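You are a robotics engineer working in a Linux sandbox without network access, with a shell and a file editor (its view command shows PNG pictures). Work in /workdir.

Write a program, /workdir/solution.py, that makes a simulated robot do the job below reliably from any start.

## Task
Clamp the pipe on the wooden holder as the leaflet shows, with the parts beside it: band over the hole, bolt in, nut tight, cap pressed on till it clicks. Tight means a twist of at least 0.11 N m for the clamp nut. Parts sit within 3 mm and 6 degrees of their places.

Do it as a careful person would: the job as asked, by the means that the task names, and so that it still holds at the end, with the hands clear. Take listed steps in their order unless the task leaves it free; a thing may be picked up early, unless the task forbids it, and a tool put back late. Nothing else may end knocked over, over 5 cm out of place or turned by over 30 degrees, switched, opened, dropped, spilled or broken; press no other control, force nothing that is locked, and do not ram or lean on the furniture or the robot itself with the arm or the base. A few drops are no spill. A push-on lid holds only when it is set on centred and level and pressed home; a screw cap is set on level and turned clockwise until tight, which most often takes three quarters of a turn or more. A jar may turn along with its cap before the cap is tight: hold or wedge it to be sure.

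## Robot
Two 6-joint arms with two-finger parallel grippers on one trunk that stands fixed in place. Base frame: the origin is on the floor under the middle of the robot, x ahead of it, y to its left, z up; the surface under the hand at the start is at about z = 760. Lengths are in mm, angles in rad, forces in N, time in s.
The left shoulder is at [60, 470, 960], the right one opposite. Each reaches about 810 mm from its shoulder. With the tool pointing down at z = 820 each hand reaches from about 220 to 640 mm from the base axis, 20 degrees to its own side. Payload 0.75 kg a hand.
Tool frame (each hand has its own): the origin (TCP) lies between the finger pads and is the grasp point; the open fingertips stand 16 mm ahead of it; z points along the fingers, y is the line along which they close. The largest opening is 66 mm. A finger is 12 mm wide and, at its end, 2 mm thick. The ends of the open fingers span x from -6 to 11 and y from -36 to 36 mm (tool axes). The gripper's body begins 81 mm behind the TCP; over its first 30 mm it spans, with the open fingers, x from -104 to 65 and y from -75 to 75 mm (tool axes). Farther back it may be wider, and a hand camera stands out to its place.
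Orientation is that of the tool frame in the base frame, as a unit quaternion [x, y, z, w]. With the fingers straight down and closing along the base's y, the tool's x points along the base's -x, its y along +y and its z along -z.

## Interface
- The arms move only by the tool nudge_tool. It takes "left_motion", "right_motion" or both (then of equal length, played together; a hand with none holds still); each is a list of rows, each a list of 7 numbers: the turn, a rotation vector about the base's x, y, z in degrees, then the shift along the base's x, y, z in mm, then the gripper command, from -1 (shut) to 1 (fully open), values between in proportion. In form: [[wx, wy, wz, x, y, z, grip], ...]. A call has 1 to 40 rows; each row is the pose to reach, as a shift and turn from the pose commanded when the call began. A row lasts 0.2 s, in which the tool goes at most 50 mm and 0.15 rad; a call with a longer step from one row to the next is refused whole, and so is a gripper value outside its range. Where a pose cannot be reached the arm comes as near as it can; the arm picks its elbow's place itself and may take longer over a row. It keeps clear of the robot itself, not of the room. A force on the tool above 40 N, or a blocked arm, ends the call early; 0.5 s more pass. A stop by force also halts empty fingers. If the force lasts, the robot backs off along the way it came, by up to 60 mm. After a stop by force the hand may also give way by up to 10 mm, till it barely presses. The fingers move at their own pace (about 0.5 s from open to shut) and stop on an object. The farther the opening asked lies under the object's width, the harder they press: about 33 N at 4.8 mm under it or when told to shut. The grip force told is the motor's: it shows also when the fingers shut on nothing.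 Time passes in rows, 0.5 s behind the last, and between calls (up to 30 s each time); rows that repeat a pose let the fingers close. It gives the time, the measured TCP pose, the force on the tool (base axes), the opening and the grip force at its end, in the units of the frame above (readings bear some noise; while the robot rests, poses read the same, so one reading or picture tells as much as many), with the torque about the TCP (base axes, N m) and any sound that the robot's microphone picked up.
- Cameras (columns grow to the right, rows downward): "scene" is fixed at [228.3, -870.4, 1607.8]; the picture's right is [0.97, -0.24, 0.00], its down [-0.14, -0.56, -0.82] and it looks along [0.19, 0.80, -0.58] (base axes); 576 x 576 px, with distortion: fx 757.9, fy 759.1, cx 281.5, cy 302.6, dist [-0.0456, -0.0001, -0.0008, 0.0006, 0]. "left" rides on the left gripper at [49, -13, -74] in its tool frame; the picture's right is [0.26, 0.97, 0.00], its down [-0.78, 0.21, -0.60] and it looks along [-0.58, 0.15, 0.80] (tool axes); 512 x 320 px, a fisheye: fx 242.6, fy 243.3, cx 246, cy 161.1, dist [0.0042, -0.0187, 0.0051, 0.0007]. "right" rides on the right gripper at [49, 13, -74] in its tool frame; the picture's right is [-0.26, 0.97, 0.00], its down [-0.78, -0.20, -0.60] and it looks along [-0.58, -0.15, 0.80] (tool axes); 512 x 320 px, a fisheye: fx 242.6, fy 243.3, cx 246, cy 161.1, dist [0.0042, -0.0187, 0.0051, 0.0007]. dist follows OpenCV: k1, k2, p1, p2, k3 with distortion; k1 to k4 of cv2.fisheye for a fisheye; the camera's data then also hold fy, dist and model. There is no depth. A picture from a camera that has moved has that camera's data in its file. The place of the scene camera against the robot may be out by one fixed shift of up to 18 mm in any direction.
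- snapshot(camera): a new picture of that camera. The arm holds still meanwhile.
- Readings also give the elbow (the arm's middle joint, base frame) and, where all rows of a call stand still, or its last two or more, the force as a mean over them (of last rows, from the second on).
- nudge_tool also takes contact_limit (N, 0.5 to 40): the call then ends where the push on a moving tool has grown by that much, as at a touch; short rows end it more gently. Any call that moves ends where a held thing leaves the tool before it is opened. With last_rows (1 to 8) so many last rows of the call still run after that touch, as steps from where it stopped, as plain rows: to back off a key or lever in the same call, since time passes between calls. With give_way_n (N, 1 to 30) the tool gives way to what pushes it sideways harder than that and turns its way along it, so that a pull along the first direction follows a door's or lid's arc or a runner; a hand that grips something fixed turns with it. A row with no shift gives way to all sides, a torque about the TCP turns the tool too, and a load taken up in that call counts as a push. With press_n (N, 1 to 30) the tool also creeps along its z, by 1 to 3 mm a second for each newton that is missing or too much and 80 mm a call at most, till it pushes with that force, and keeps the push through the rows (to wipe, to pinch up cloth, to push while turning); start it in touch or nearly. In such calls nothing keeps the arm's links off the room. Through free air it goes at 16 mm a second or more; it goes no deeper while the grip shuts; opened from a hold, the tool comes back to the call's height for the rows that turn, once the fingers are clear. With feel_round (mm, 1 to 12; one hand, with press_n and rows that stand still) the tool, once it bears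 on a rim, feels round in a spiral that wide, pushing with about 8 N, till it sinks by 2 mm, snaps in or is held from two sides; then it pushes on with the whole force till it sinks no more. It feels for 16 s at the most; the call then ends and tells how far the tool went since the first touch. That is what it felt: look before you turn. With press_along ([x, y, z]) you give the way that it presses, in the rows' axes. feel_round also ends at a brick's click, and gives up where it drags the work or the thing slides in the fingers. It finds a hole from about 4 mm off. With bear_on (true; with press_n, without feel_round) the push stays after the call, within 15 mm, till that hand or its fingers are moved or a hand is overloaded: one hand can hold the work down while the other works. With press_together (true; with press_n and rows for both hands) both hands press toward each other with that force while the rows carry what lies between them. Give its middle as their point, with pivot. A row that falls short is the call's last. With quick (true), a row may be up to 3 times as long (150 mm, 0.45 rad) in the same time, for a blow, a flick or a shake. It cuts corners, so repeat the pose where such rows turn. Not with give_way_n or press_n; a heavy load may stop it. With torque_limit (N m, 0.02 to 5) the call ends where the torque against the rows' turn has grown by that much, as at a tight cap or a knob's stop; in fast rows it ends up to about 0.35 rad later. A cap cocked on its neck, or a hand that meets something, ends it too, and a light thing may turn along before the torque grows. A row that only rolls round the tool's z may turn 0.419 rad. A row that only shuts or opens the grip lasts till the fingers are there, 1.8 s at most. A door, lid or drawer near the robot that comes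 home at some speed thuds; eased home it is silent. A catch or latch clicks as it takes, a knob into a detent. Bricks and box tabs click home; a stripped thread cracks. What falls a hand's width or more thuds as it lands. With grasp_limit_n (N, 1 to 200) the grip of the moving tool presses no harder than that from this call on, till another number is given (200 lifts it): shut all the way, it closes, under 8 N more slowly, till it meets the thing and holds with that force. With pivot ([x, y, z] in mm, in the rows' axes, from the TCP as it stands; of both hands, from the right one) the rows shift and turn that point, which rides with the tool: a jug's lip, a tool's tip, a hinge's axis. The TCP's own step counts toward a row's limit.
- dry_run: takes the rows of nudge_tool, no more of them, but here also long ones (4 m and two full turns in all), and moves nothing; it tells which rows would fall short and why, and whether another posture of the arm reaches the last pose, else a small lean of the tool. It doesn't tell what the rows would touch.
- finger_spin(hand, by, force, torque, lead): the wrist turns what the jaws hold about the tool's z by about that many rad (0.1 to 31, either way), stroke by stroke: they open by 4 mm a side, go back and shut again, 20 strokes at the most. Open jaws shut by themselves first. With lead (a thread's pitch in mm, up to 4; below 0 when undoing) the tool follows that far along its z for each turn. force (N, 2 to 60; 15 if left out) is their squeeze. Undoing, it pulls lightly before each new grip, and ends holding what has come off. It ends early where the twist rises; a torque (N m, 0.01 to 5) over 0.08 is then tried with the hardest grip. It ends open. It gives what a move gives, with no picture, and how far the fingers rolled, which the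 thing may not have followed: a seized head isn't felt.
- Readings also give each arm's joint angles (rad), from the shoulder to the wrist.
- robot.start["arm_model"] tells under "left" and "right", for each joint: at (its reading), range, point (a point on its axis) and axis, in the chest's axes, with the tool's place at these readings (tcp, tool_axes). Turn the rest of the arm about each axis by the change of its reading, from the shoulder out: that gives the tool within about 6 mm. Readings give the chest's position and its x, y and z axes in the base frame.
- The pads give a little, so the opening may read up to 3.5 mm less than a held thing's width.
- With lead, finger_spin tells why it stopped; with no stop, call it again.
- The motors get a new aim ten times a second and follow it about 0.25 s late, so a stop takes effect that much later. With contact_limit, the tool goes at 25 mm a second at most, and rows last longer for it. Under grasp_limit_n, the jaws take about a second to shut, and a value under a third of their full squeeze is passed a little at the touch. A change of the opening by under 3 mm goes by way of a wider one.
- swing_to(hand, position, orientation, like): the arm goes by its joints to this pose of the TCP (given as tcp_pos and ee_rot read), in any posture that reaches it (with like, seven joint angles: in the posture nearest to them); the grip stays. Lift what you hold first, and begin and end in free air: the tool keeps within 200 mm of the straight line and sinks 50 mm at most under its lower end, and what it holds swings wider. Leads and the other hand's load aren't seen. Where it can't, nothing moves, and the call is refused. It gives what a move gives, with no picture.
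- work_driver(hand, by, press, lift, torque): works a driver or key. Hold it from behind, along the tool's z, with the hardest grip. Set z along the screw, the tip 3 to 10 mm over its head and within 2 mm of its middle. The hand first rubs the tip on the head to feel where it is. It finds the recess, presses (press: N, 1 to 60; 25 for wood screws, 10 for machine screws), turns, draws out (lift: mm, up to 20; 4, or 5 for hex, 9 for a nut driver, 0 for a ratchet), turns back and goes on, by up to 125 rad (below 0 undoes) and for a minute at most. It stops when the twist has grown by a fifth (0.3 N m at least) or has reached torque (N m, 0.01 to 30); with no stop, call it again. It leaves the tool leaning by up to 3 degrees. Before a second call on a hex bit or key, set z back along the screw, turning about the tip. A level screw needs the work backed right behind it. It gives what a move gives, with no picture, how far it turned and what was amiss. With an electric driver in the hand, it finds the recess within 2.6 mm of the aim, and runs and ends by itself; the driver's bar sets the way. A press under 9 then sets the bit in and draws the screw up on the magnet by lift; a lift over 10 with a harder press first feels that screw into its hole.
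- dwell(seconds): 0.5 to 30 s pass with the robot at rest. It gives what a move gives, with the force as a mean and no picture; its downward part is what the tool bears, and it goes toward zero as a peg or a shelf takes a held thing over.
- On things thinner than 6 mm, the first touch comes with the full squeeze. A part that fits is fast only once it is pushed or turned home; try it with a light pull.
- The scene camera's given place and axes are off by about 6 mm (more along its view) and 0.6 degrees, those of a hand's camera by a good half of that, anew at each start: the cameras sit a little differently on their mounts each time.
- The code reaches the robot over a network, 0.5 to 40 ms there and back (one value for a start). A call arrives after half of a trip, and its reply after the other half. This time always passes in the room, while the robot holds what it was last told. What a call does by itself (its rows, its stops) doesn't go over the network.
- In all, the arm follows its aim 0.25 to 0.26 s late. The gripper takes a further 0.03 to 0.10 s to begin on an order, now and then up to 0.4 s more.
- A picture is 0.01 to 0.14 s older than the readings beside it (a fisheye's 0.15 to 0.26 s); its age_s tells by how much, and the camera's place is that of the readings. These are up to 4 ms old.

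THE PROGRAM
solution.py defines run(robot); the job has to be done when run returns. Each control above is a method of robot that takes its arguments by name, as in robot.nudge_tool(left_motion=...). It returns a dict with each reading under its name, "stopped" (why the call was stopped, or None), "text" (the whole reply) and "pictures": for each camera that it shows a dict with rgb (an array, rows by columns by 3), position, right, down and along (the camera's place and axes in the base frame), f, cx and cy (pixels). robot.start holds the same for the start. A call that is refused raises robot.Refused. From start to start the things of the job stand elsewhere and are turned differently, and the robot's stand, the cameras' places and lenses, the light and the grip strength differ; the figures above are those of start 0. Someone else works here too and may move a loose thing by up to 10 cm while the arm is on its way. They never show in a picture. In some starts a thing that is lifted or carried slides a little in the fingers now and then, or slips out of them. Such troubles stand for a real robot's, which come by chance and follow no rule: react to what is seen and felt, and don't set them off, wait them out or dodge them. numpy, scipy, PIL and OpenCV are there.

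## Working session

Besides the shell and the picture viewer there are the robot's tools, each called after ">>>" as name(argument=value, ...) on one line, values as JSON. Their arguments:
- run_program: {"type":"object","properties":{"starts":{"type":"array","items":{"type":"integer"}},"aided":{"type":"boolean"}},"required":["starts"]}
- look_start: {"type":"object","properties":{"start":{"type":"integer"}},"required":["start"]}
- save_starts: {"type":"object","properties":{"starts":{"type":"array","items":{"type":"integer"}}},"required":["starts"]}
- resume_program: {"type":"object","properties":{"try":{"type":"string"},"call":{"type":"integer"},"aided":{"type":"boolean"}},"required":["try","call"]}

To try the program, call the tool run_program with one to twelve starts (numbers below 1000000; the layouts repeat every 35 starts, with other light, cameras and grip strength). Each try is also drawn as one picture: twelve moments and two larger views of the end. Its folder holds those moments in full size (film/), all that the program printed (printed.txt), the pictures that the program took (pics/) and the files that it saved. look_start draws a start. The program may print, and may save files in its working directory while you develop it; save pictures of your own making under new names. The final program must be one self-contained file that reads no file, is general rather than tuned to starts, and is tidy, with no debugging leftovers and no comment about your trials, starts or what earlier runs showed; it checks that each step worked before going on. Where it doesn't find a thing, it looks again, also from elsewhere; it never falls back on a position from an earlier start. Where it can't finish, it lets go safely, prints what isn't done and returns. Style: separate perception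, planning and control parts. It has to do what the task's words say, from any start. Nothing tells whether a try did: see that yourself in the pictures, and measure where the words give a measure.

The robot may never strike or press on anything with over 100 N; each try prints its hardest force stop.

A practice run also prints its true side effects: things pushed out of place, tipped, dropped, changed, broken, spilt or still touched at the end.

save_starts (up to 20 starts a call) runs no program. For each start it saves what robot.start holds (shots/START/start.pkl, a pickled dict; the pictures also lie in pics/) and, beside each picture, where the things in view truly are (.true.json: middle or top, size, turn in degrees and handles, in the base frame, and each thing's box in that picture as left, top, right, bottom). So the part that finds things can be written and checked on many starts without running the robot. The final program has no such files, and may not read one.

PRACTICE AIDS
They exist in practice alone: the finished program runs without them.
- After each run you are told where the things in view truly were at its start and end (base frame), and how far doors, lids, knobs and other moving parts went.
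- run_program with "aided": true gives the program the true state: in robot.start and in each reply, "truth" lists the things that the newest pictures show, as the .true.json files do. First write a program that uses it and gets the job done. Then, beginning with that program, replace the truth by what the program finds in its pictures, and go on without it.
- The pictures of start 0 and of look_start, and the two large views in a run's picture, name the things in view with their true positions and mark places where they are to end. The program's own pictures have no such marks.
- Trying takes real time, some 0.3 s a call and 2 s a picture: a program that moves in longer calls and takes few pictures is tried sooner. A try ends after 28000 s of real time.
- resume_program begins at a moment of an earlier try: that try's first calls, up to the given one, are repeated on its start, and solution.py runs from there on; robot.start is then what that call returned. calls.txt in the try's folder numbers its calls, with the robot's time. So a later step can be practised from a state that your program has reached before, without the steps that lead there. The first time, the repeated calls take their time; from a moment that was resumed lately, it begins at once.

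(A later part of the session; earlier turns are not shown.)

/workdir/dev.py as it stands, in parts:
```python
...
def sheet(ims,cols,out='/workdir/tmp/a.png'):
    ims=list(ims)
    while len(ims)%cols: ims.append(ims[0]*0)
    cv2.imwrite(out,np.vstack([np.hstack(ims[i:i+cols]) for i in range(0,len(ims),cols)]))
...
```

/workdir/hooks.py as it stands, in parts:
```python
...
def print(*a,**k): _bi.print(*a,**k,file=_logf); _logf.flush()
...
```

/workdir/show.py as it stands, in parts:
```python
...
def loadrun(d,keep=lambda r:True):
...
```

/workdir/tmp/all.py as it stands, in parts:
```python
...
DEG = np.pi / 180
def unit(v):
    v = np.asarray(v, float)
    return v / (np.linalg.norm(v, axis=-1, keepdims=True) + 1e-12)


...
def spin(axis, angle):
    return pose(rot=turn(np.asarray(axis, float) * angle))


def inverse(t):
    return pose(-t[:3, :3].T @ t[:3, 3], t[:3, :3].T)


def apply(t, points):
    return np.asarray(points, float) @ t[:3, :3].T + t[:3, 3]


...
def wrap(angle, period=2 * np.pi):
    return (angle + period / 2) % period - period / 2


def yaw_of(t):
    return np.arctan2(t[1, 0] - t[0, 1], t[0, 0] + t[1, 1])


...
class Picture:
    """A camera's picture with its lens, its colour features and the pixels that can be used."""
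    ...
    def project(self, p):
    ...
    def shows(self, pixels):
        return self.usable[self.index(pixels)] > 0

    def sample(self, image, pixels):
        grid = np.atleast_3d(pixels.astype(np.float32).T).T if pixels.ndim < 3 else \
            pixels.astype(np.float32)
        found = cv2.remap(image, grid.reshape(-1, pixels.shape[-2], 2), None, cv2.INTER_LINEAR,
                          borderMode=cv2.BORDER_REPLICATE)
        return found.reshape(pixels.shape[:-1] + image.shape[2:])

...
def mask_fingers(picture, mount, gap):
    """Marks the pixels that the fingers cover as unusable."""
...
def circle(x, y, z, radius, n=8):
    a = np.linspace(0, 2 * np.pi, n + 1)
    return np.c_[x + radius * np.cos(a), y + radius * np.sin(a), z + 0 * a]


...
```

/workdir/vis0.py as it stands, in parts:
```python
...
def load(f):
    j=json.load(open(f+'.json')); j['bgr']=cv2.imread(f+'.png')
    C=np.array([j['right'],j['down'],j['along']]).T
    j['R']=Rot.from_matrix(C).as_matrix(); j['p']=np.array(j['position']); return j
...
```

View /workdir/tmp/a.png

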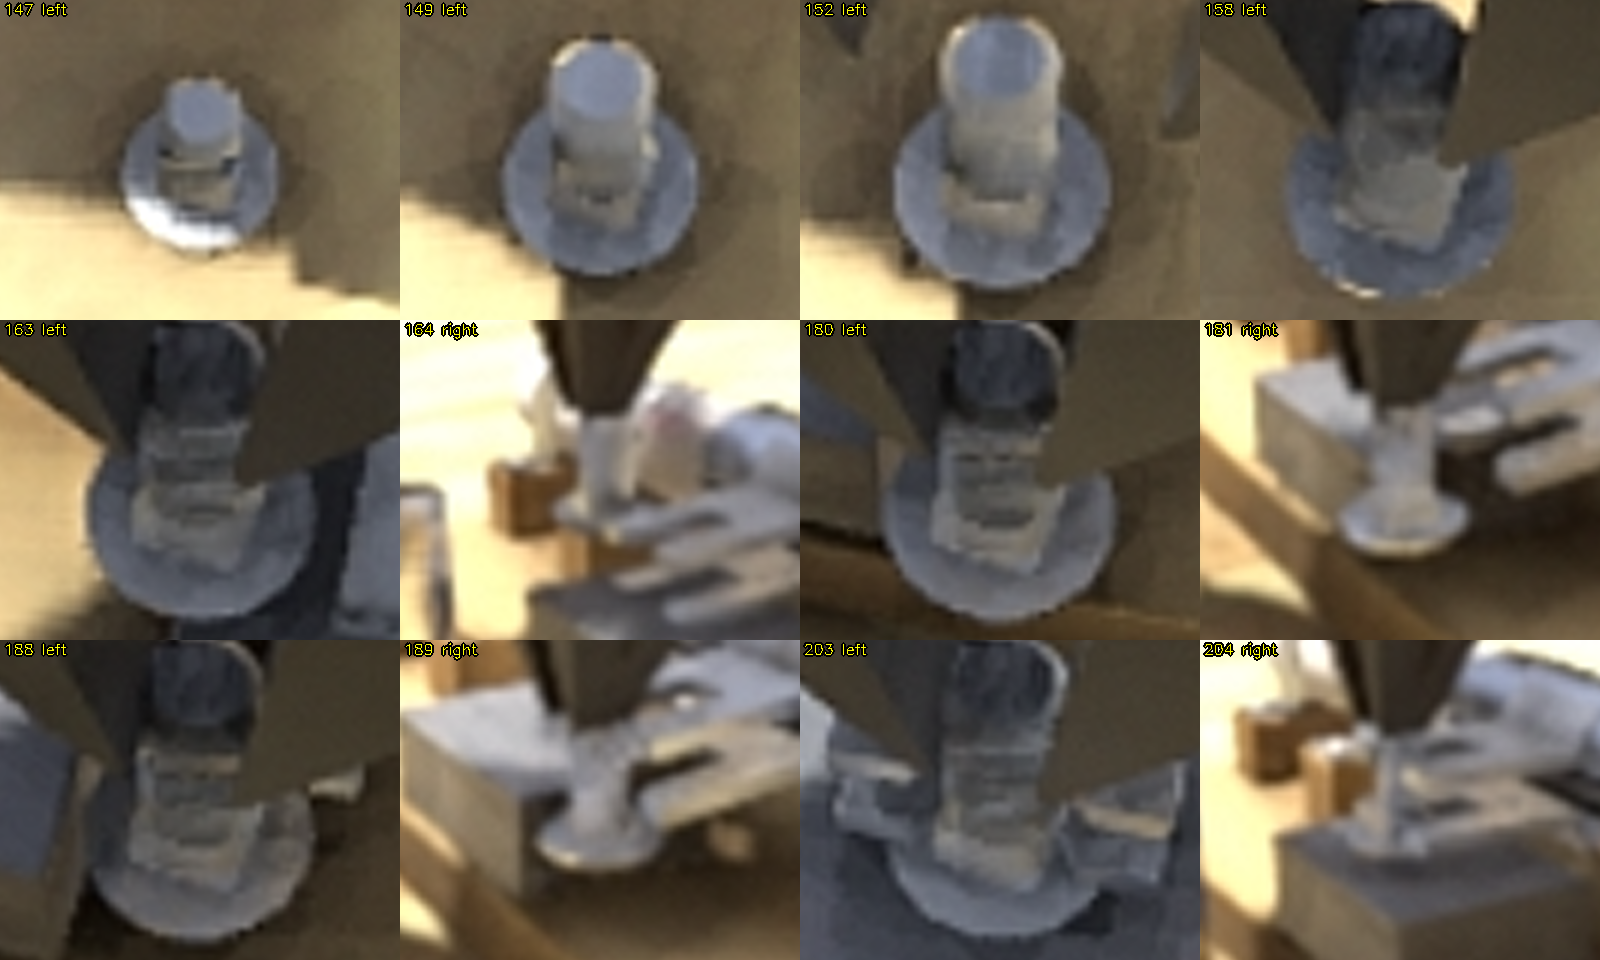

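```bash
cd /workdir && cat > tmp/n1.py <<'EOF'
from show import *
D=[]
for d in sorted(glob.glob('runs/019_start*')+glob.glob('runs/02*_start*')):
    if not (os.path.exists(d+'/pics.pkl') or os.path.exists(d+'/pics.stream')): continue
    R=loadrun(d)
    for r in R:
        if 'bolt' not in r['fits'] or 'bolt' not in r['truth']: continue
        f=r['fits']['bolt'];B=r['after'];t=r['truth']['bolt']
        if f['support']<0.3 or t['tilt']>8 or B.parents['bolt'] not in('holder',r['side']): continue
        h=B.at('bolt','holder');at=B.at('bolt',r['side']+' camera')
        if h[2,2]<.98 or np.linalg.norm(at[:3,3])>200: continue
        if -60<h[0,3] and abs(h[1,3])<60 and B.parents['bolt']=='holder': continue
        e=wrap(t['yaw']*DEG-yaw_of(h),np.pi/2)
        D.append(dict(run=d[5:],no=r['no'],data=r['data'],gap=r['gap'],mount=B.at(r['side']+' camera',r['side']),at=at,e=e,held=B.parents['bolt']!='holder',h=h,side=r['side']))
    print(d,sum(x['run']==d[5:] and not x['held'] for x in D),sum(x['run']==d[5:] and x['held'] for x in D))
pickle.dump(D,open('tmp/necks.pkl','wb'))
EOF
./py tmp/n1.py
cat > tmp/n2.py <<'EOF'
from dev import *
import sys
D=pickle.load(open('tmp/necks.pkl','rb'));ims=[]
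for run in sorted({x['run'] for x in D}):
    H=[x for x in D if x['run']==run and x['held']];T=[x for x in D if x['run']==run and not x['held']]
    if not H: continue
    for x in [T[max(-len(T),k)] for k in(-4,-2,-1)]+[H[min(k,len(H)-1)] for k in (0,1,2,5)]:
        p=Picture(x['data']);g=np.linspace(-11,11,176)
        P=np.dstack([*np.meshgrid(-g,-g,indexing='ij'),np.full((176,176),5.)])
        at=x['at']@spin(Z,x['e']);eye=inverse(at)[:3,3];k=np.round(np.arctan2(-eye[1],-eye[0])/(np.pi/2));at=at@spin(Z,k*np.pi/2)
        im=p.sample(p.rgb[...,::-1].copy(),p.project(apply(at,P)))
        for a in(-4.8,4.8):
            for b in(-4.8,4.8): cv2.circle(im,(int(88+8*a),int(88+8*b)),1,(0,0,255),-1)
        cv2.putText(im,'%s %d'%(x['run'].replace('_start','/'),x['no']),(2,12),0,.4,(0,255,255));ims.append(im)
sheet(ims[:63],7)
EOF
./py tmp/n2.py
```

```text
runs/019_start14 6 10
runs/019_start18 12 28
runs/019_start25 6 9
runs/019_start3 24 39
runs/020_start0 6 12
runs/020_start18 6 13
runs/020_start27 6 10
runs/020_start3 12 13
runs/020_start33 6 13
runs/020_start5 6 11
```

View /workdir/tmp/a.png

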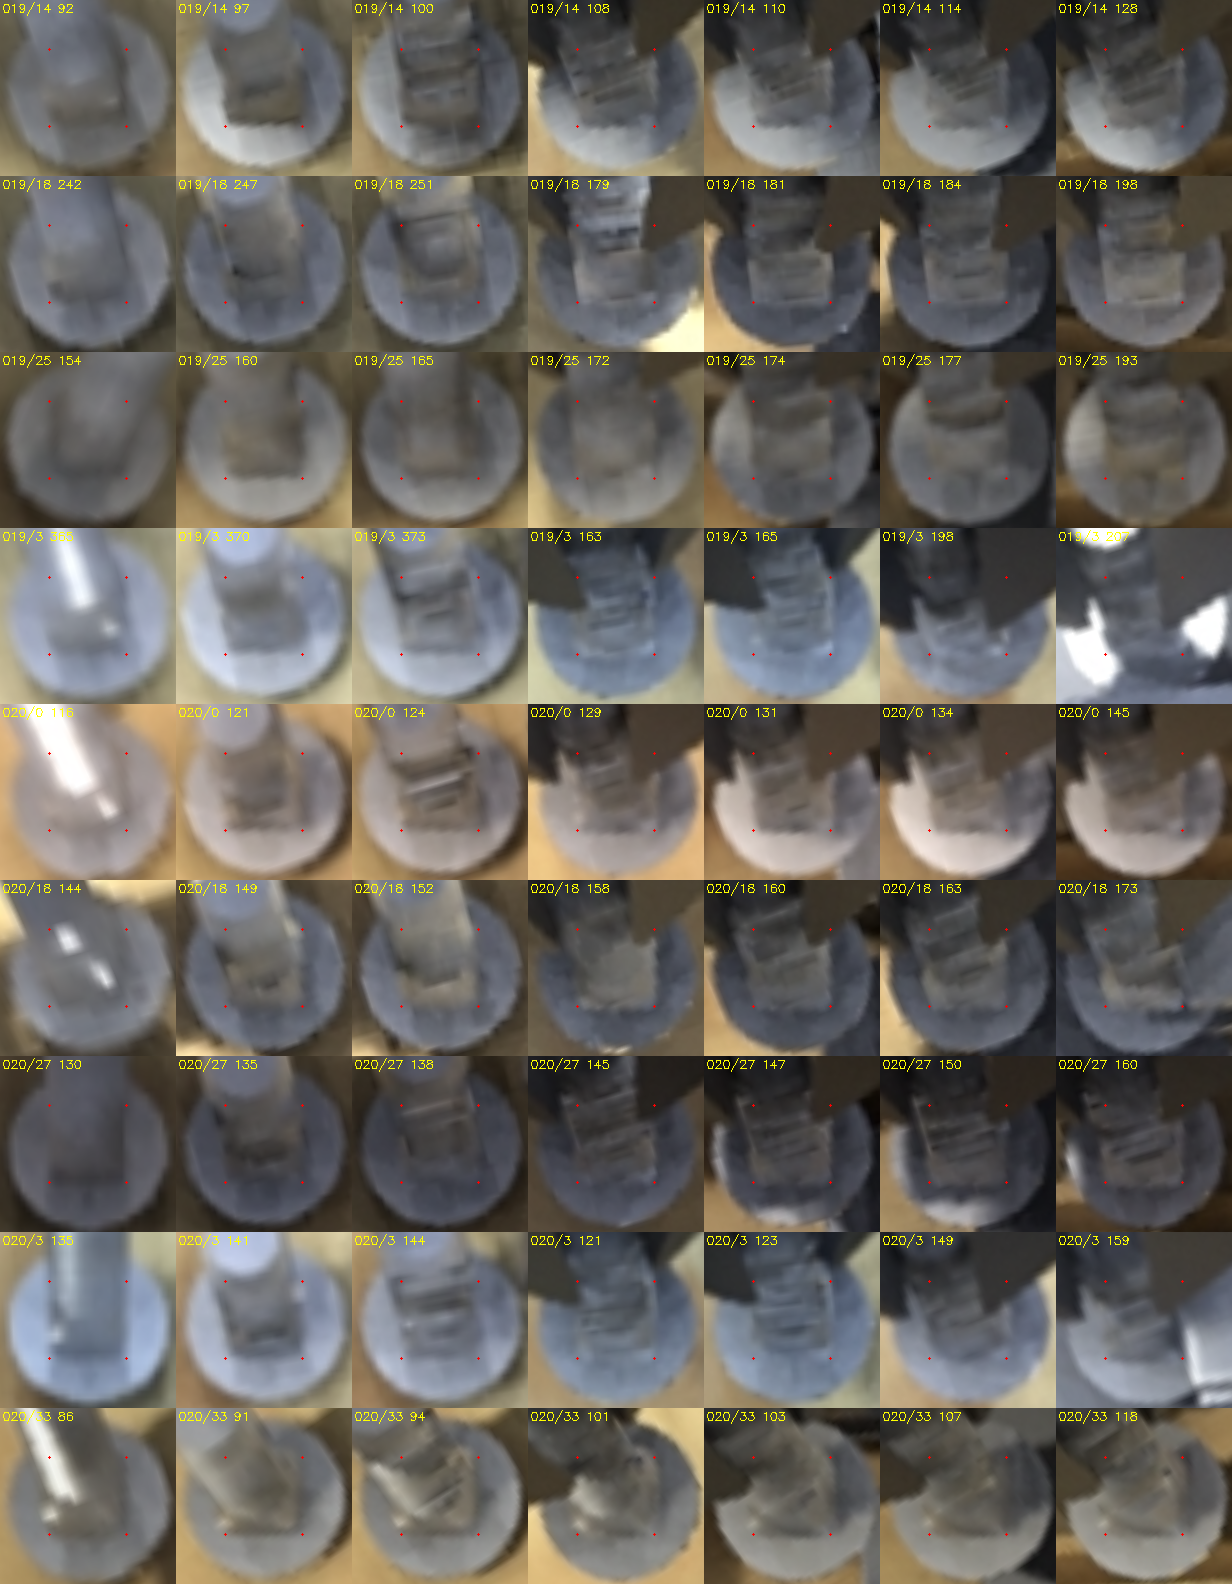

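```bash
cd /workdir && cat > tmp/n3.py <<'EOF'
from dev import *
D=pickle.load(open('tmp/necks.pkl','rb'))
# group into episodes: table pictures + following held ones
E=[];last=None
for x in D:
    if last is None or x['run']!=last['run'] or (last['held'] and not x['held']) or (not x['held'] and np.linalg.norm(x['h'][:2,3]-last['h'][:2,3])>8): E.append([])
    x['p']=Picture(x['data']);mask_fingers(x['p'],x['mount'],x['gap']);E[-1].append(x);last=x
A=np.arange(-45,45,1.0)*DEG
def scores(p,at,half=4.3,px=0.8,r0=4.7,pen=1.0,gw=1.0,face=0.1,mode='coh',z=5):
    eye=inverse(at)[:3,3];step=px*np.linalg.norm(eye)/p.focal[0]
    a=(A[:,None]+np.arange(4)*np.pi/2).ravel();n=np.c_[np.cos(a),np.sin(a),0*a];t=np.cross(Z,n)
    off=np.linspace(-0.8,0.8,9);al=np.linspace(-half,half,15)
    P=z*Z+n[:,None,None]*(r0+off)[:,None,None]+t[:,None,None]*al[:,None]
    o,i=(p.project(apply(at,P+s*n[:,None,None])) for s in(step,-step))
    c=(p.sample(p.features,o)-p.sample(p.features,i))*(1,gw,1)*p.shows(o)[...,None]
    if mode=='coh': s=np.linalg.norm(c.mean(2),axis=-1)
    elif mode=='sat': s=np.linalg.norm((c/(np.linalg.norm(c,axis=-1,keepdims=True)+0.03)).mean(2),axis=-1)
    elif mode=='sat2': s=np.linalg.norm((c/(np.linalg.norm(c,axis=-1,keepdims=True)+0.015)).mean(2),axis=-1)
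    elif mode=='sat3': s=np.linalg.norm((c/(np.linalg.norm(c,axis=-1,keepdims=True)+0.08)).mean(2),axis=-1)
    elif mode=='t': s=np.linalg.norm(c.mean(2),axis=-1)/(np.sqrt(c.var(2).sum(-1))+0.02)
    s=(s*(1-pen*0.3*off**2)).max(1)
    f=n@unit(eye*(1,1,0));w=np.clip((f+face)/0.3,0,1) if face<.5 else np.maximum(f,0)
    return (s*w).reshape(-1,4).sum(1)/w.reshape(-1,4).sum(1)
def trial(**k):
    out=[];single=[[],[]]
    for ep in E:
        S=[scores(x['p'],x['at']@spin(Z,x['e']),**k) for x in ep if not x['held'] or x['h'][0,3]<-55 or x['h'][1,3]>20 or x['h'][1,3]<-60]
        held=np.array([x['held'] for x in ep if not x['held'] or x['h'][0,3]<-55 or x['h'][1,3]>20 or x['h'][1,3]<-60])
        S=np.array(S)
        for s,h in zip(S,held): single[int(h)].append(A[s.argmax()]/DEG)
        out.append([A[S[m].sum(0).argmax()]/DEG if m.any() else np.nan for m in(~held,held,held|True)])
    out=np.array(out)
    print(k,'single med',[np.median(np.abs(s)) for s in single],'rms',np.sqrt(np.nanmean(out**2,0)),'max',np.nanmax(np.abs(out),0));return out
if __name__=='__main__':
    print(len(E))
    for mode in('coh','sat','sat2','sat3','t'):
        for face in(0.1,-0.2,1): o=trial(mode=mode,face=face)
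    print(trial(mode='sat').T)
EOF
./py tmp/n3.py
```

```text
15
{'mode': 'coh', 'face': 0.1} single med [np.float64(3.0), np.float64(4.5)] rms [ 2.63 14.48  6.98] max [ 7. 31. 26.]
{'mode': 'coh', 'face': -0.2} single med [np.float64(2.0), np.float64(7.0)] rms [ 3.13 15.2   4.83] max [ 6. 35. 12.]
{'mode': 'coh', 'face': 1} single med [np.float64(2.0), np.float64(5.0)] rms [ 1.81 11.65  2.02] max [ 4. 24.  5.]
{'mode': 'sat', 'face': 0.1} single med [np.float64(3.0), np.float64(8.0)] rms [ 2.21 15.73  9.72] max [ 4. 30. 27.]
{'mode': 'sat', 'face': -0.2} single med [np.float64(3.0), np.float64(8.5)] rms [ 3.13 14.09  6.54] max [ 5. 33. 13.]
{'mode': 'sat', 'face': 1} single med [np.float64(2.0), np.float64(10.0)] rms [ 2.22 15.08  7.47] max [ 5. 32. 20.]
{'mode': 'sat2', 'face': 0.1} single med [np.float64(3.5), np.float64(10.0)] rms [ 2.78 16.51 12.81] max [ 5. 32. 29.]
{'mode': 'sat2', 'face': -0.2} single med [np.float64(3.0), np.float64(9.0)] rms [ 3.47 13.71  6.92] max [ 5. 33. 13.]
{'mode': 'sat2', 'face': 1} single med [np.float64(3.0), np.float64(10.5)] rms [ 2.41 15.72  8.22] max [ 5. 32. 21.]
{'mode': 'sat3', 'face': 0.1} single med [np.float64(2.0), np.float64(5.5)] rms [ 2.02 15.48  7.07] max [ 4. 30. 26.]
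{'mode': 'sat3', 'face': -0.2} single med [np.float64(2.5), np.float64(7.0)] rms [ 2.74 14.28  6.04] max [ 4. 35. 13.]
{'mode': 'sat3', 'face': 1} single med [np.float64(2.0), np.float64(8.5)] rms [ 1.88 14.16  4.71] max [ 4. 32. 11.]
{'mode': 't', 'face': 0.1} single med [np.float64(4.0), np.float64(6.5)] rms [ 4.1  11.76  4.89] max [10. 27. 15.]
{'mode': 't', 'face': -0.2} single med [np.float64(4.0), np.float64(8.0)] rms [4.49 9.28 5.91] max [ 8. 21. 11.]
{'mode': 't', 'face': 1} single med [np.float64(4.0), np.float64(5.0)] rms [ 3.72 10.36  4.2 ] max [ 7. 23.  9.]
{'mode': 'sat'} single med [np.float64(3.0), np.float64(8.0)] rms [ 2.21 15.73  9.72] max [ 4. 30. 27.]
[[ 3.  1. -1. -1.  2.  3.  3.  1.  2. -3. -4. -1.  2.  0. -2.]
 [-8.  5. -1. -5.  2. 29. 26. 25. 22. -3. -4.  2. 30. -1.  6.]
 [-6.  4. -1. -4.  2.  3. 20. 13. -3. -3. -4.  0. 27.  0. -2.]]
```

```bash
cd /workdir && cat > tmp/n4.py <<'EOF'
import sys;sys.path.insert(0,'tmp')
from n3 import *
import n3
def scores(p,at,half=4.3,px=0.8,r0=4.7,pen=1.0,gw=1.0,power=1,k=1e3,z=5,dw=0,norm=True):
    eye=inverse(at)[:3,3];step=px*np.linalg.norm(eye)/p.focal[0]
    a=(A[:,None]+np.arange(4)*np.pi/2).ravel();n=np.c_[np.cos(a),np.sin(a),0*a];t=np.cross(Z,n)
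    off=np.linspace(-0.8,0.8,9);al=np.linspace(-half,half,15)
    P=z*Z+n[:,None,None]*(r0+off)[:,None,None]+t[:,None,None]*al[:,None]
    o,i=(p.project(apply(at,P+s*n[:,None,None])) for s in(step,-step))
    c=(p.sample(p.features,o)-p.sample(p.features,i))*(1,gw,1)*(p.shows(o)&p.shows(i))[...,None]
    s=np.linalg.norm((c/(np.linalg.norm(c,axis=-1,keepdims=True)/k+1)).mean(2),axis=-1)
    s=(s*(1-pen*0.3*off**2)).max(1)
    f=n@unit(eye*(1,1,0));w=np.maximum(f,0)**power
    return (s*w).reshape(-1,4).sum(1)/w.reshape(-1,4).sum(1)*(100/np.linalg.norm(eye))**dw
n3.scores=scores
for k in [{},dict(power=2),dict(power=4),dict(half=3.6),dict(half=4.7),dict(px=.5),dict(px=1.2),dict(r0=4.5),dict(r0=4.9),dict(gw=2),dict(gw=.5),dict(k=.15),dict(dw=1),dict(dw=2),dict(pen=3),dict(pen=0)]:
    o=trial(**k)
print(trial(power=2).T)
EOF
./py tmp/n4.py | sed 's/np.float64//g'
```

```text
{} single med [(2.0), (6.0)] rms [ 1.81 12.46  2.38] max [ 4. 31.  6.]
{'power': 2} single med [(2.0), (7.5)] rms [ 2.05 12.84  2.66] max [ 6. 23.  6.]
{'power': 4} single med [(2.0), (6.5)] rms [ 3.   13.67  3.65] max [ 8. 23. 10.]
{'half': 3.6} single med [(2.0), (6.0)] rms [ 2.02 13.66  2.83] max [ 5. 25.  8.]
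{'half': 4.7} single med [(2.0), (5.5)] rms [ 1.77 15.18  2.39] max [ 5. 34.  5.]
{'px': 0.5} single med [(2.0), (5.0)] rms [ 1.71 12.76  1.44] max [ 3. 34.  3.]
{'px': 1.2} single med [(2.0), (7.5)] rms [ 1.79 13.33  2.57] max [ 3. 24.  5.]
{'r0': 4.5} single med [(2.0), (6.0)] rms [ 1.77 13.34  1.67] max [ 3. 31.  3.]
{'r0': 4.9} single med [(2.0), (5.5)] rms [ 1.93 12.19  2.42] max [ 4. 24.  6.]
{'gw': 2} single med [(2.0), (6.0)] rms [ 1.26 10.94  2.05] max [ 2. 30.  5.]
{'gw': 0.5} single med [(2.0), (6.5)] rms [ 2.07 12.89  2.52] max [ 4. 24.  6.]
{'k': 0.15} single med [(2.0), (6.0)] rms [ 1.88 13.84  2.8 ] max [ 4. 31.  7.]
{'dw': 1} single med [(2.0), (6.0)] rms [ 1.79 12.46  2.54] max [ 4. 31.  6.]
{'dw': 2} single med [(2.0), (6.0)] rms [ 1.77 12.46  2.86] max [ 3. 31.  6.]
{'pen': 3} single med [(2.0), (8.5)] rms [ 1.77 14.62  1.81] max [ 3. 31.  4.]
{'pen': 0} single med [(2.0), (4.0)] rms [ 1.75 12.09  2.24] max [ 4. 24.  6.]
{'power': 2} single med [(2.0), (7.5)] rms [ 2.05 12.84  2.66] max [ 6. 23.  6.]
[[ -1.   1.  -3.   1.  -1.  -1.   0.   0.   2.  -6.   0.   0.   1.   2.  -2.]
 [  1.   2.   1.  23.  20.   8. -20.  12.  -2.   1.   0.  19.  22.   0.   9.]
 [  1.   2.  -2.   1.   2.   5.  -6.   3.   0.  -1.   0.   2.   2.   2.   3.]]
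```

```bash
cd /workdir && grep -v " band ok" runs/020_start0/log.txt | awk '/^FIT_NUT/,/^END/' | cut -c1-140
```

```text
FIT_NUT  #182 t520
INSPECT nut #182 t520
  #186 l nut ok 0.47 n68 d0.2/4 (-81.3 -93.1 0.2) t0 y-4 E(0.9 -0.4 0.4) T t0 y173
  #188 l nut ok 0.52 n68 d0.3/0 (-81.3 -93.1 0.2) t0 y-4 E(1.0 -0.4 0.4) T t0 y173
  #188 plan nut ('left', 1, False)
PICK left nut #188 t545
  #191 l nut ok 0.55 n68 d1.3/0 (-80.9 -93.4 0.2) t0 y-4 E(1.4 -0.7 0.3) T t0 y173
  #193 l nut ok 0.49 n68 d0.8/0 (-80.9 -93.2 0.2) t0 y-4 E(1.4 -0.5 0.3) T t0 y173
  #196 l nut ok 0.53 n68 d0.8/0 (-80.8 -93.1 0.2) t0 y-4 E(1.5 -0.4 0.4) T t0 y173
  #198 settle l True n2 q2 0.81 (0.3 -0.1 3.4)(0.1 -0.2 -0.2) F(-0 0 -0)
  #199 step l (0.2 -0.6 0.6)(0.2 -0.3 -0.3) F(-3 4 2) tip(-79.8 -93.8 3.7)
  #200 settle l True n1 q2 0.81 (0.1 -0.2 0.2)(0.2 -0.3 -0.1) F(6 -8 0)
  #201 set_gap l 13.5 f 32.9
  #203 l nut ok 0.32 n36 d0.6/1 (-79.9 -93.8 35.2) t1 y-5 E(1.5 -0.1 -0.6) T t0 y174 slip(0 -0 -1 1 1 -0)
START_NUT  #203 t575
  #205 l nut NO 0.20 n37 d0.0/0 (-34.9 -1.8 94.9) t0 y-15 E(2.4 -0.1 -1.0) T t1 y164 slip(0 -0 -1 1 1 -0)
  #205 l nut NO 0.26 n39 d0.0/0 (-34.9 -1.8 94.9) t0 y-15 E(2.4 -0.1 -1.0) T t1 y164 slip(0 -0 -1 1 1 -0)
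  #208 line l (-1.1 -0.1 -2.5)(0.2 0.1 -0.2) F(2 -3 2) tip(-34.5 -1.2 79.8)
  #209 l nut NO 0.24 n37 d0.0/0 (-35.2 -1.0 76.9) t0 y-15 E(2.1 -0.3 0.1) T t0 y164 slip(0 -0 -1 1 1 -0)
  #210 r nut ok 0.45 n39 d2.0/1 (-36.1 -1.0 78.7) t0 y-15 E(1.2 -0.2 1.9) T t0 y164 slip(-1 -0 1 0 0 0)
  #211 settle l True n1 q2 1.09 (-0.5 -0.6 -0.4)(-0.3 -0.4 -0.1) F(1 -1 1)
  #212 l nut NO 0.24 n35 d0.0/0 (-35.9 -0.6 73.3) t0 y-15 E(-0.6 1.1 1.5) T t0 y164 slip(-0 -0 1 0 0 0)
  #213 r nut ok 0.33 n33 d0.4/1 (-36.2 -0.5 73.5) t0 y-15 E(-0.9 1.2 1.7) T t0 y164 slip(-1 -0 1 0 1 0)
  #214 settle l True n1 q2 1.09 (0.0 -0.5 0.3)(-0.1 -0.2 -0.0) F(1 -0 -0)
  #215 step l (0.7 -0.9 4.7)(-0.0 -0.2 -0.1) F(-8 6 2) tip(-32.5 -2.4 70.0)
  #216 roll 60 True q5 0.557 lag 4 M 0.10 gap 13.4 tip(-32.1 -2.6 70.0) F(-2 2 -1)
  #217 step l (-0.3 -0.1 0.9)(-0.2 -0.1 -0.5) F(5 -3 -3) tip(-32.4 -2.8 77.9)
  #218 l nut ok 0.27 n34 d0.2/1 (-33.0 -1.1 76.2) t4 y-75 E(1.1 1.4 0.4) T t5 y104 slip(-1 -0 1 0 -0 -0)
  #219 r nut ok 0.40 n54 d0.4/1 (-32.8 -1.2 75.9) t5 y-76 E(1.2 1.3 0.0) T t5 y104 slip(-1 -0 1 1 0 -1)
  #220 line l (1.2 -1.6 2.2)(-0.2 -0.2 -0.4) F(-2 2 1) tip(-31.7 -2.7 85.8)
  #221 line l (0.2 -0.3 1.8)(0.0 -0.1 -0.0) F(2 -2 4) tip(-32.8 -1.4 82.4)
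  #222 l nut NO 0.24 n35 d0.0/0 (-34.0 -1.2 80.9) t0 y-15 E(1.3 0.5 0.1) T t1 y165 slip(-1 -0 1 1 0 -1)
  #223 r nut ok 0.32 n34 d0.1/1 (-34.0 -1.3 81.0) t1 y-15 E(1.3 0.5 0.2) T t1 y165 slip(-1 -0 1 0 1 -1)
  #224 settle l True n1 q2 1.10 (-0.6 0.8 1.2)(-0.5 0.6 -0.1) F(5 -4 1)
  #225 l nut ok 0.25 n35 d0.3/1 (-34.8 -0.2 75.9) t1 y-15 E(1.5 -0.5 1.0) T t1 y165 slip(-1 -1 1 1 2 -1)
  #226 r nut ok 0.33 n33 d0.8/1 (-35.2 -0.1 76.5) t1 y-15 E(1.2 -0.4 1.6) T t1 y165 slip(-1 -1 2 0 2 -1)
  #227 settle l True n1 q2 1.10 (-0.4 -0.0 0.3)(-0.1 1.3 -0.2) F(-6 6 1)
  #228 step l (0.6 -0.9 4.2)(-0.2 1.2 -0.3) F(-3 3 7) tip(-32.0 -1.7 69.3)
  #229 roll 60 True q5 0.541 lag -0 M 0.11 gap 13.4 tip(-34.9 -3.0 69.0) F(-4 2 -2)
  #230 step l (-0.9 0.1 -2.5)(-0.1 0.1 -0.0) F(4 -3 -5) tip(-35.8 -2.8 73.5)
  #231 l nut ok 0.33 n34 d0.2/1 (-36.7 -0.4 72.0) t4 y-74 E(1.4 1.1 1.2) T t4 y106 slip(-1 -1 1 0 1 -1)
  #232 r nut ok 0.33 n51 d0.4/0 (-36.6 -0.5 71.7) t4 y-75 E(1.5 1.0 0.9) T t4 y106 slip(-1 -1 1 0 1 -1)
  #233 step l (-0.7 -1.0 0.9)(-0.1 -0.7 -0.3) F(-4 2 2) tip(-33.7 -2.9 68.6)
TIGHTEN  #236 t710
  #237 settle l True n1 q2 1.02 (0.1 0.4 0.3)(-1.3 -1.1 -0.0) F(-9 9 -1)
  #238 roll -180 True q5 -2.578 lag -9 M -0.09 gap 24.5 tip(-33.9 0.1 65.2) F(-1 1 -2)
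  #239 settle l True n1 q2 1.02 (-0.1 0.1 0.5)(-1.1 -1.1 -0.1) F(1 -1 -2)
  #240 set_gap l 12.9 f 33.3
  #241 step l (-1.3 -1.3 0.1)(0.5 -0.3 -0.3) F(-2 0 0) tip(-33.8 -1.3 65.3)
  #243 roll 300 True q5 2.646 lag 11 M 0.13 gap 12.9 tip(-34.2 -1.9 66.8) F(-3 2 -1)
  #247 settle l True n1 q2 1.02 (-0.2 0.0 0.7)(-0.6 -1.3 -0.2) F(-2 2 2)
  #249 roll -300 True q5 -2.573 lag -9 M -0.09 gap 24.2 tip(-33.3 -4.2 67.0) F(6 -5 0)
  #250 settle l True n1 q2 1.01 (0.0 0.3 -0.5)(-0.4 -1.1 -0.0) F(-7 6 1)
  #251 set_gap l 13.3 f 33.0
  #252 step l (-1.5 -1.2 0.2)(0.6 -0.6 -0.2) F(1 -2 -1) tip(-34.1 -1.1 65.0)
  #254 roll 300 True q5 2.646 lag 6 M 0.17 gap 13.3 tip(-35.2 -2.1 65.6) F(-4 2 -2)
  #259 settle l True n2 q2 1.01 (-1.7 0.7 -0.9)(0.2 -0.9 -0.2) F(6 -6 0)
  #261 roll -300 True q5 -2.580 lag -9 M -0.08 gap 24.4 tip(-37.9 -0.6 62.1) F(-1 0 -1)
  #262 settle l True n1 q2 1.02 (0.3 0.9 -1.1)(0.2 -1.5 0.1) F(2 -2 -1)
  #263 set_gap l 13.1 f 33.1
  #264 step l (-1.8 -0.1 0.7)(0.8 -0.2 -0.2) F(-5 4 0) tip(-34.3 0.1 63.2)
  #266 roll 300 True q5 2.635 lag 8 M 0.12 gap 13.1 tip(-35.1 -0.9 64.1) F(-3 1 -0)
  #270 settle l True n1 q2 1.01 (-1.1 0.6 1.3)(-0.0 -0.5 -0.5) F(-6 4 -2)
  #272 roll -300 True q5 -2.555 lag -17 M -0.08 gap 24.1 tip(-36.4 -1.2 65.1) F(1 0 -1)
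  #273 settle l True n1 q2 1.00 (-0.2 -0.2 -1.5)(-0.2 -0.4 0.1) F(-11 8 0)
  #274 set_gap l 13.4 f 33.0
  #275 step l (-1.4 -0.3 -0.0)(0.2 -0.3 -0.1) F(3 -4 1) tip(-34.0 -0.2 61.9)
  #277 roll 300 True q5 2.663 lag 8 M 0.08 gap 13.4 tip(-34.9 -0.4 63.0) F(-7 5 1)
  #282 roll -300 True q5 -2.559 lag -11 M -0.07 gap 24.3 tip(-34.2 0.2 64.1) F(-2 3 -2)
  #286 settle l True n4 q2 1.00 (0.3 -0.6 0.2)(0.1 -0.8 -0.1) F(3 -3 -1)
  #287 set_gap l 13.5 f 33.0
  #288 step l (-1.0 0.4 0.2)(0.2 -0.6 -0.1) F(-2 3 -0) tip(-33.5 0.6 63.3)
  #290 roll 300 True q5 2.672 lag 1 M 0.10 gap 13.4 tip(-34.2 -0.6 64.6) F(-3 2 -2)
  #295 settle l True n2 q2 1.01 (-0.5 1.3 -1.3)(-0.0 -0.3 -0.2) F(6 -6 0)
  #297 roll -300 True q5 -2.538 lag -16 M -0.08 gap 24.3 tip(-35.7 1.9 61.3) F(0 -1 -1)
  #298 settle l True n1 q2 1.01 (0.1 1.0 -0.6)(-0.2 -0.5 0.2) F(-1 0 -1)
  #299 set_gap l 13.3 f 33.2
  #300 step l (-1.1 0.4 -0.1)(0.2 -0.4 -0.2) F(0 0 0) tip(-33.7 1.2 61.4)
  #302 roll 300 True q5 2.690 lag 3 M 0.10 gap 13.3 tip(-34.9 0.1 62.2) F(-6 5 -0)
  #307 roll -300 True q5 -2.529 lag -14 M -0.06 gap 24.3 tip(-33.4 -0.4 62.1) F(5 -4 -2)
  #308 settle l True n1 q2 1.01 (0.9 -0.1 0.3)(-0.4 -1.0 -0.0) F(9 -7 -0)
  #309 set_gap l 13.2 f 32.9
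  #310 step l (-0.9 -0.2 0.3)(0.2 -0.6 -0.2) F(5 -5 1) tip(-33.4 -0.4 61.7)
  #312 roll 299 True q5 2.683 lag 10 M 0.17 gap 13.1 tip(-32.9 -0.1 62.4) F(-4 4 -0)
  #316 settle l True n1 q2 1.02 (-0.5 -0.3 1.7)(-0.3 -1.1 -0.2) F(-1 1 -1)
  #318 roll -300 True q5 -2.532 lag -13 M -0.11 gap 24.4 tip(-34.6 -0.5 63.1) F(-0 -0 0)
  #320 settle l True n2 q2 1.01 (-0.4 0.8 -1.4)(0.1 -0.9 -0.0) F(-4 3 -1)
  #321 set_gap l 13.5 f 33.1
  #322 step l (-1.2 0.3 0.1)(0.1 -0.1 -0.1) F(-6 5 -0) tip(-33.7 0.8 59.6)
  #323 nudge_tool: stopped in row 3 (left hand): the torque grew by the amount asked; the commanded pose is now the measured one
  #323 roll 300 False q5 -2.257 lag 0 M -0.07 gap 13.4 tip(-33.8 1.2 59.4) F(-4 4 1)
WRENCH  #323 t1123
  #324 roll 2 True q5 -2.244 lag 15 M 0.10 gap 13.4 tip(-34.0 1.3 59.6) F(-8 7 1)
  #325 roll 2 True q5 -2.220 lag 19 M 0.28 gap 13.4 tip(-33.7 1.0 60.1) F(-8 7 0)
  #329 settle l True n1 q2 1.01 (0.1 0.6 0.4)(0.1 -1.0 -0.0) F(-7 6 -0)
  #330 set_gap l 13.5 f 32.9
  #331 step l (-1.4 0.3 0.0)(0.2 -0.2 0.2) F(-3 2 -1) tip(-34.0 0.9 62.0)
WRENCH  #331 t1135
  #332 roll 2 True q5 -2.213 lag 16 M 0.10 gap 13.4 tip(-34.3 0.8 61.8) F(-3 0 0)
  #333 roll 2 True q5 -2.192 lag 23 M 0.33 gap 13.4 tip(-34.3 0.9 61.8) F(-1 0 0)
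  #338 l nut ok 0.26 n60 d0.5/2 (-34.4 0.5 58.4) t3 y28 E(1.1 -0.8 1.6) T t0 y146
FIT_CAP  #339 t1147
INSPECT cap #339 t1147
  #342 r cap ok 0.50 n65 d1.8/0 (-118.3 -170.1 0.5) t0 y-3 E(0.0 -1.3 1.0) T t0 y-124
  #342 plan cap ('right', 10, False)
PICK right cap #342 t1161
  #345 r cap ok 0.71 n57 d2.4/0 (-117.6 -170.1 0.6) t0 y-33 E(0.7 -1.4 1.1) T t0 y-124
  #347 r cap ok 0.74 n34 d0.5/0 (-117.5 -170.1 0.6) t0 y-33 E(0.8 -1.4 1.1) T t0 y-124
  #350 r cap ok 0.74 n34 d0.1/0 (-117.5 -170.1 0.6) t0 y-33 E(0.8 -1.4 1.1) T t0 y-124
  #352 settle r True n2 q2 0.98 (0.3 -0.7 1.5)(0.0 0.1 0.4) F(1 1 -2)
  #353 step r (2.4 0.1 1.8)(0.6 -0.1 0.2) F(1 1 2) tip(-117.3 -168.6 12.4)
  #354 settle r True n1 q2 0.99 (1.2 -0.5 0.1)(-0.5 -0.8 0.6) F(4 2 -2)
  #355 set_gap r 32.3 f 32.7
  #357 r cap ok 0.68 n23 d0.5/1 (-116.3 -170.6 36.0) t1 y-32 E(0.7 -1.0 -0.5) T t0 y-124 slip(-0 -0 0 1 -1 0)
SLIP_ON  #357 t1184
  #359 r cap ok 0.42 n22 d0.2/0 (-2.1 -96.8 53.3) t76 y90 E(1.3 -2.2 0.5) T t76 y-1 slip(-0 -0 0 1 -0 0)
  #362 r cap ok 0.46 n22 d0.2/0 (-2.0 -97.3 51.4) t76 y90 E(1.3 -1.7 0.7) T t76 y-1 slip(-0 -0 0 1 -0 0)
  #363 l cap ok 0.47 n80 d0.8/2 (-1.4 -97.2 51.2) t75 y89 E(1.6 -1.6 0.6) T t76 y-1 slip(-1 -1 0 -1 0 -0)
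  #364 line r (1.4 -1.2 -0.5)(-0.4 -0.8 0.3) F(-10 -8 2) tip(1.5 -99.1 55.4)
  #365 r cap ok 0.42 n22 d0.1/0 (1.6 -89.5 54.4) t76 y91 E(0.8 -2.0 0.6) T t77 y1 slip(-0 -1 0 -1 1 -0)
  #366 l cap ok 0.46 n67 d0.1/1 (1.6 -89.6 54.3) t76 y91 E(0.9 -2.0 0.6) T t77 y1 slip(-1 -1 0 -1 1 -0)
  #367 settle r True n1 q2 0.98 (0.5 -2.3 0.7)(-0.8 -0.2 0.4) F(-2 -1 -1)
  #368 line r (0.2 -0.5 0.4)(-0.0 -0.7 0.5) F(-8 -6 4) tip(0.4 -73.1 48.7)
  #369 r band NO 0.51 n8 d0.0/0 (-0.0 0.2 49.3) r-0.0 y0 E(1.3 -1.1 -0.7) T t0 y0
  #369 r cap ok 0.43 n22 d0.2/0 (-0.2 -63.8 49.7) t90 y91 E(1.1 -2.6 -0.3) T t91 y1 slip(-1 -1 0 -1 1 -0)
  #370 l cap ok 0.36 n60 d0.4/0 (-0.0 -63.5 49.8) t90 y91 E(1.3 -2.3 -0.2) T t91 y1 slip(-1 -1 0 -1 1 -0)
  #371 line r (-0.0 -3.4 0.2)(-0.3 -0.3 0.6) F(-17 -16 7) tip(0.3 -71.6 48.6)
PRESS_CAP  #371 t1231
  #372 nudge_tool: heard: snap
  #372 push (-0 6 -0) F(3 -11 -1) tip(0.2 -70.7 48.8) lead(72 -5 -4 14 5 -2)
LEAVE  #372 t1234
  #376 r cap ok 0.53 n63 d0.9/0 (-0.1 -62.1 50.4) t90 y-0 E(1.1 -1.9 0.4) T t90 y0
  #377 l cap ok 0.42 n69 d0.6/0 (-0.1 -61.6 50.3) t90 y-0 E(1.2 -1.4 0.2) T t90 y0
FREE_HANDS  #377 t1241
The pipe is clamped.
END calls 381 wall 1255 cpu 74 mem 191 {'nudge_tool': (256, 998), 'snapshot': (125, 178)}
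```

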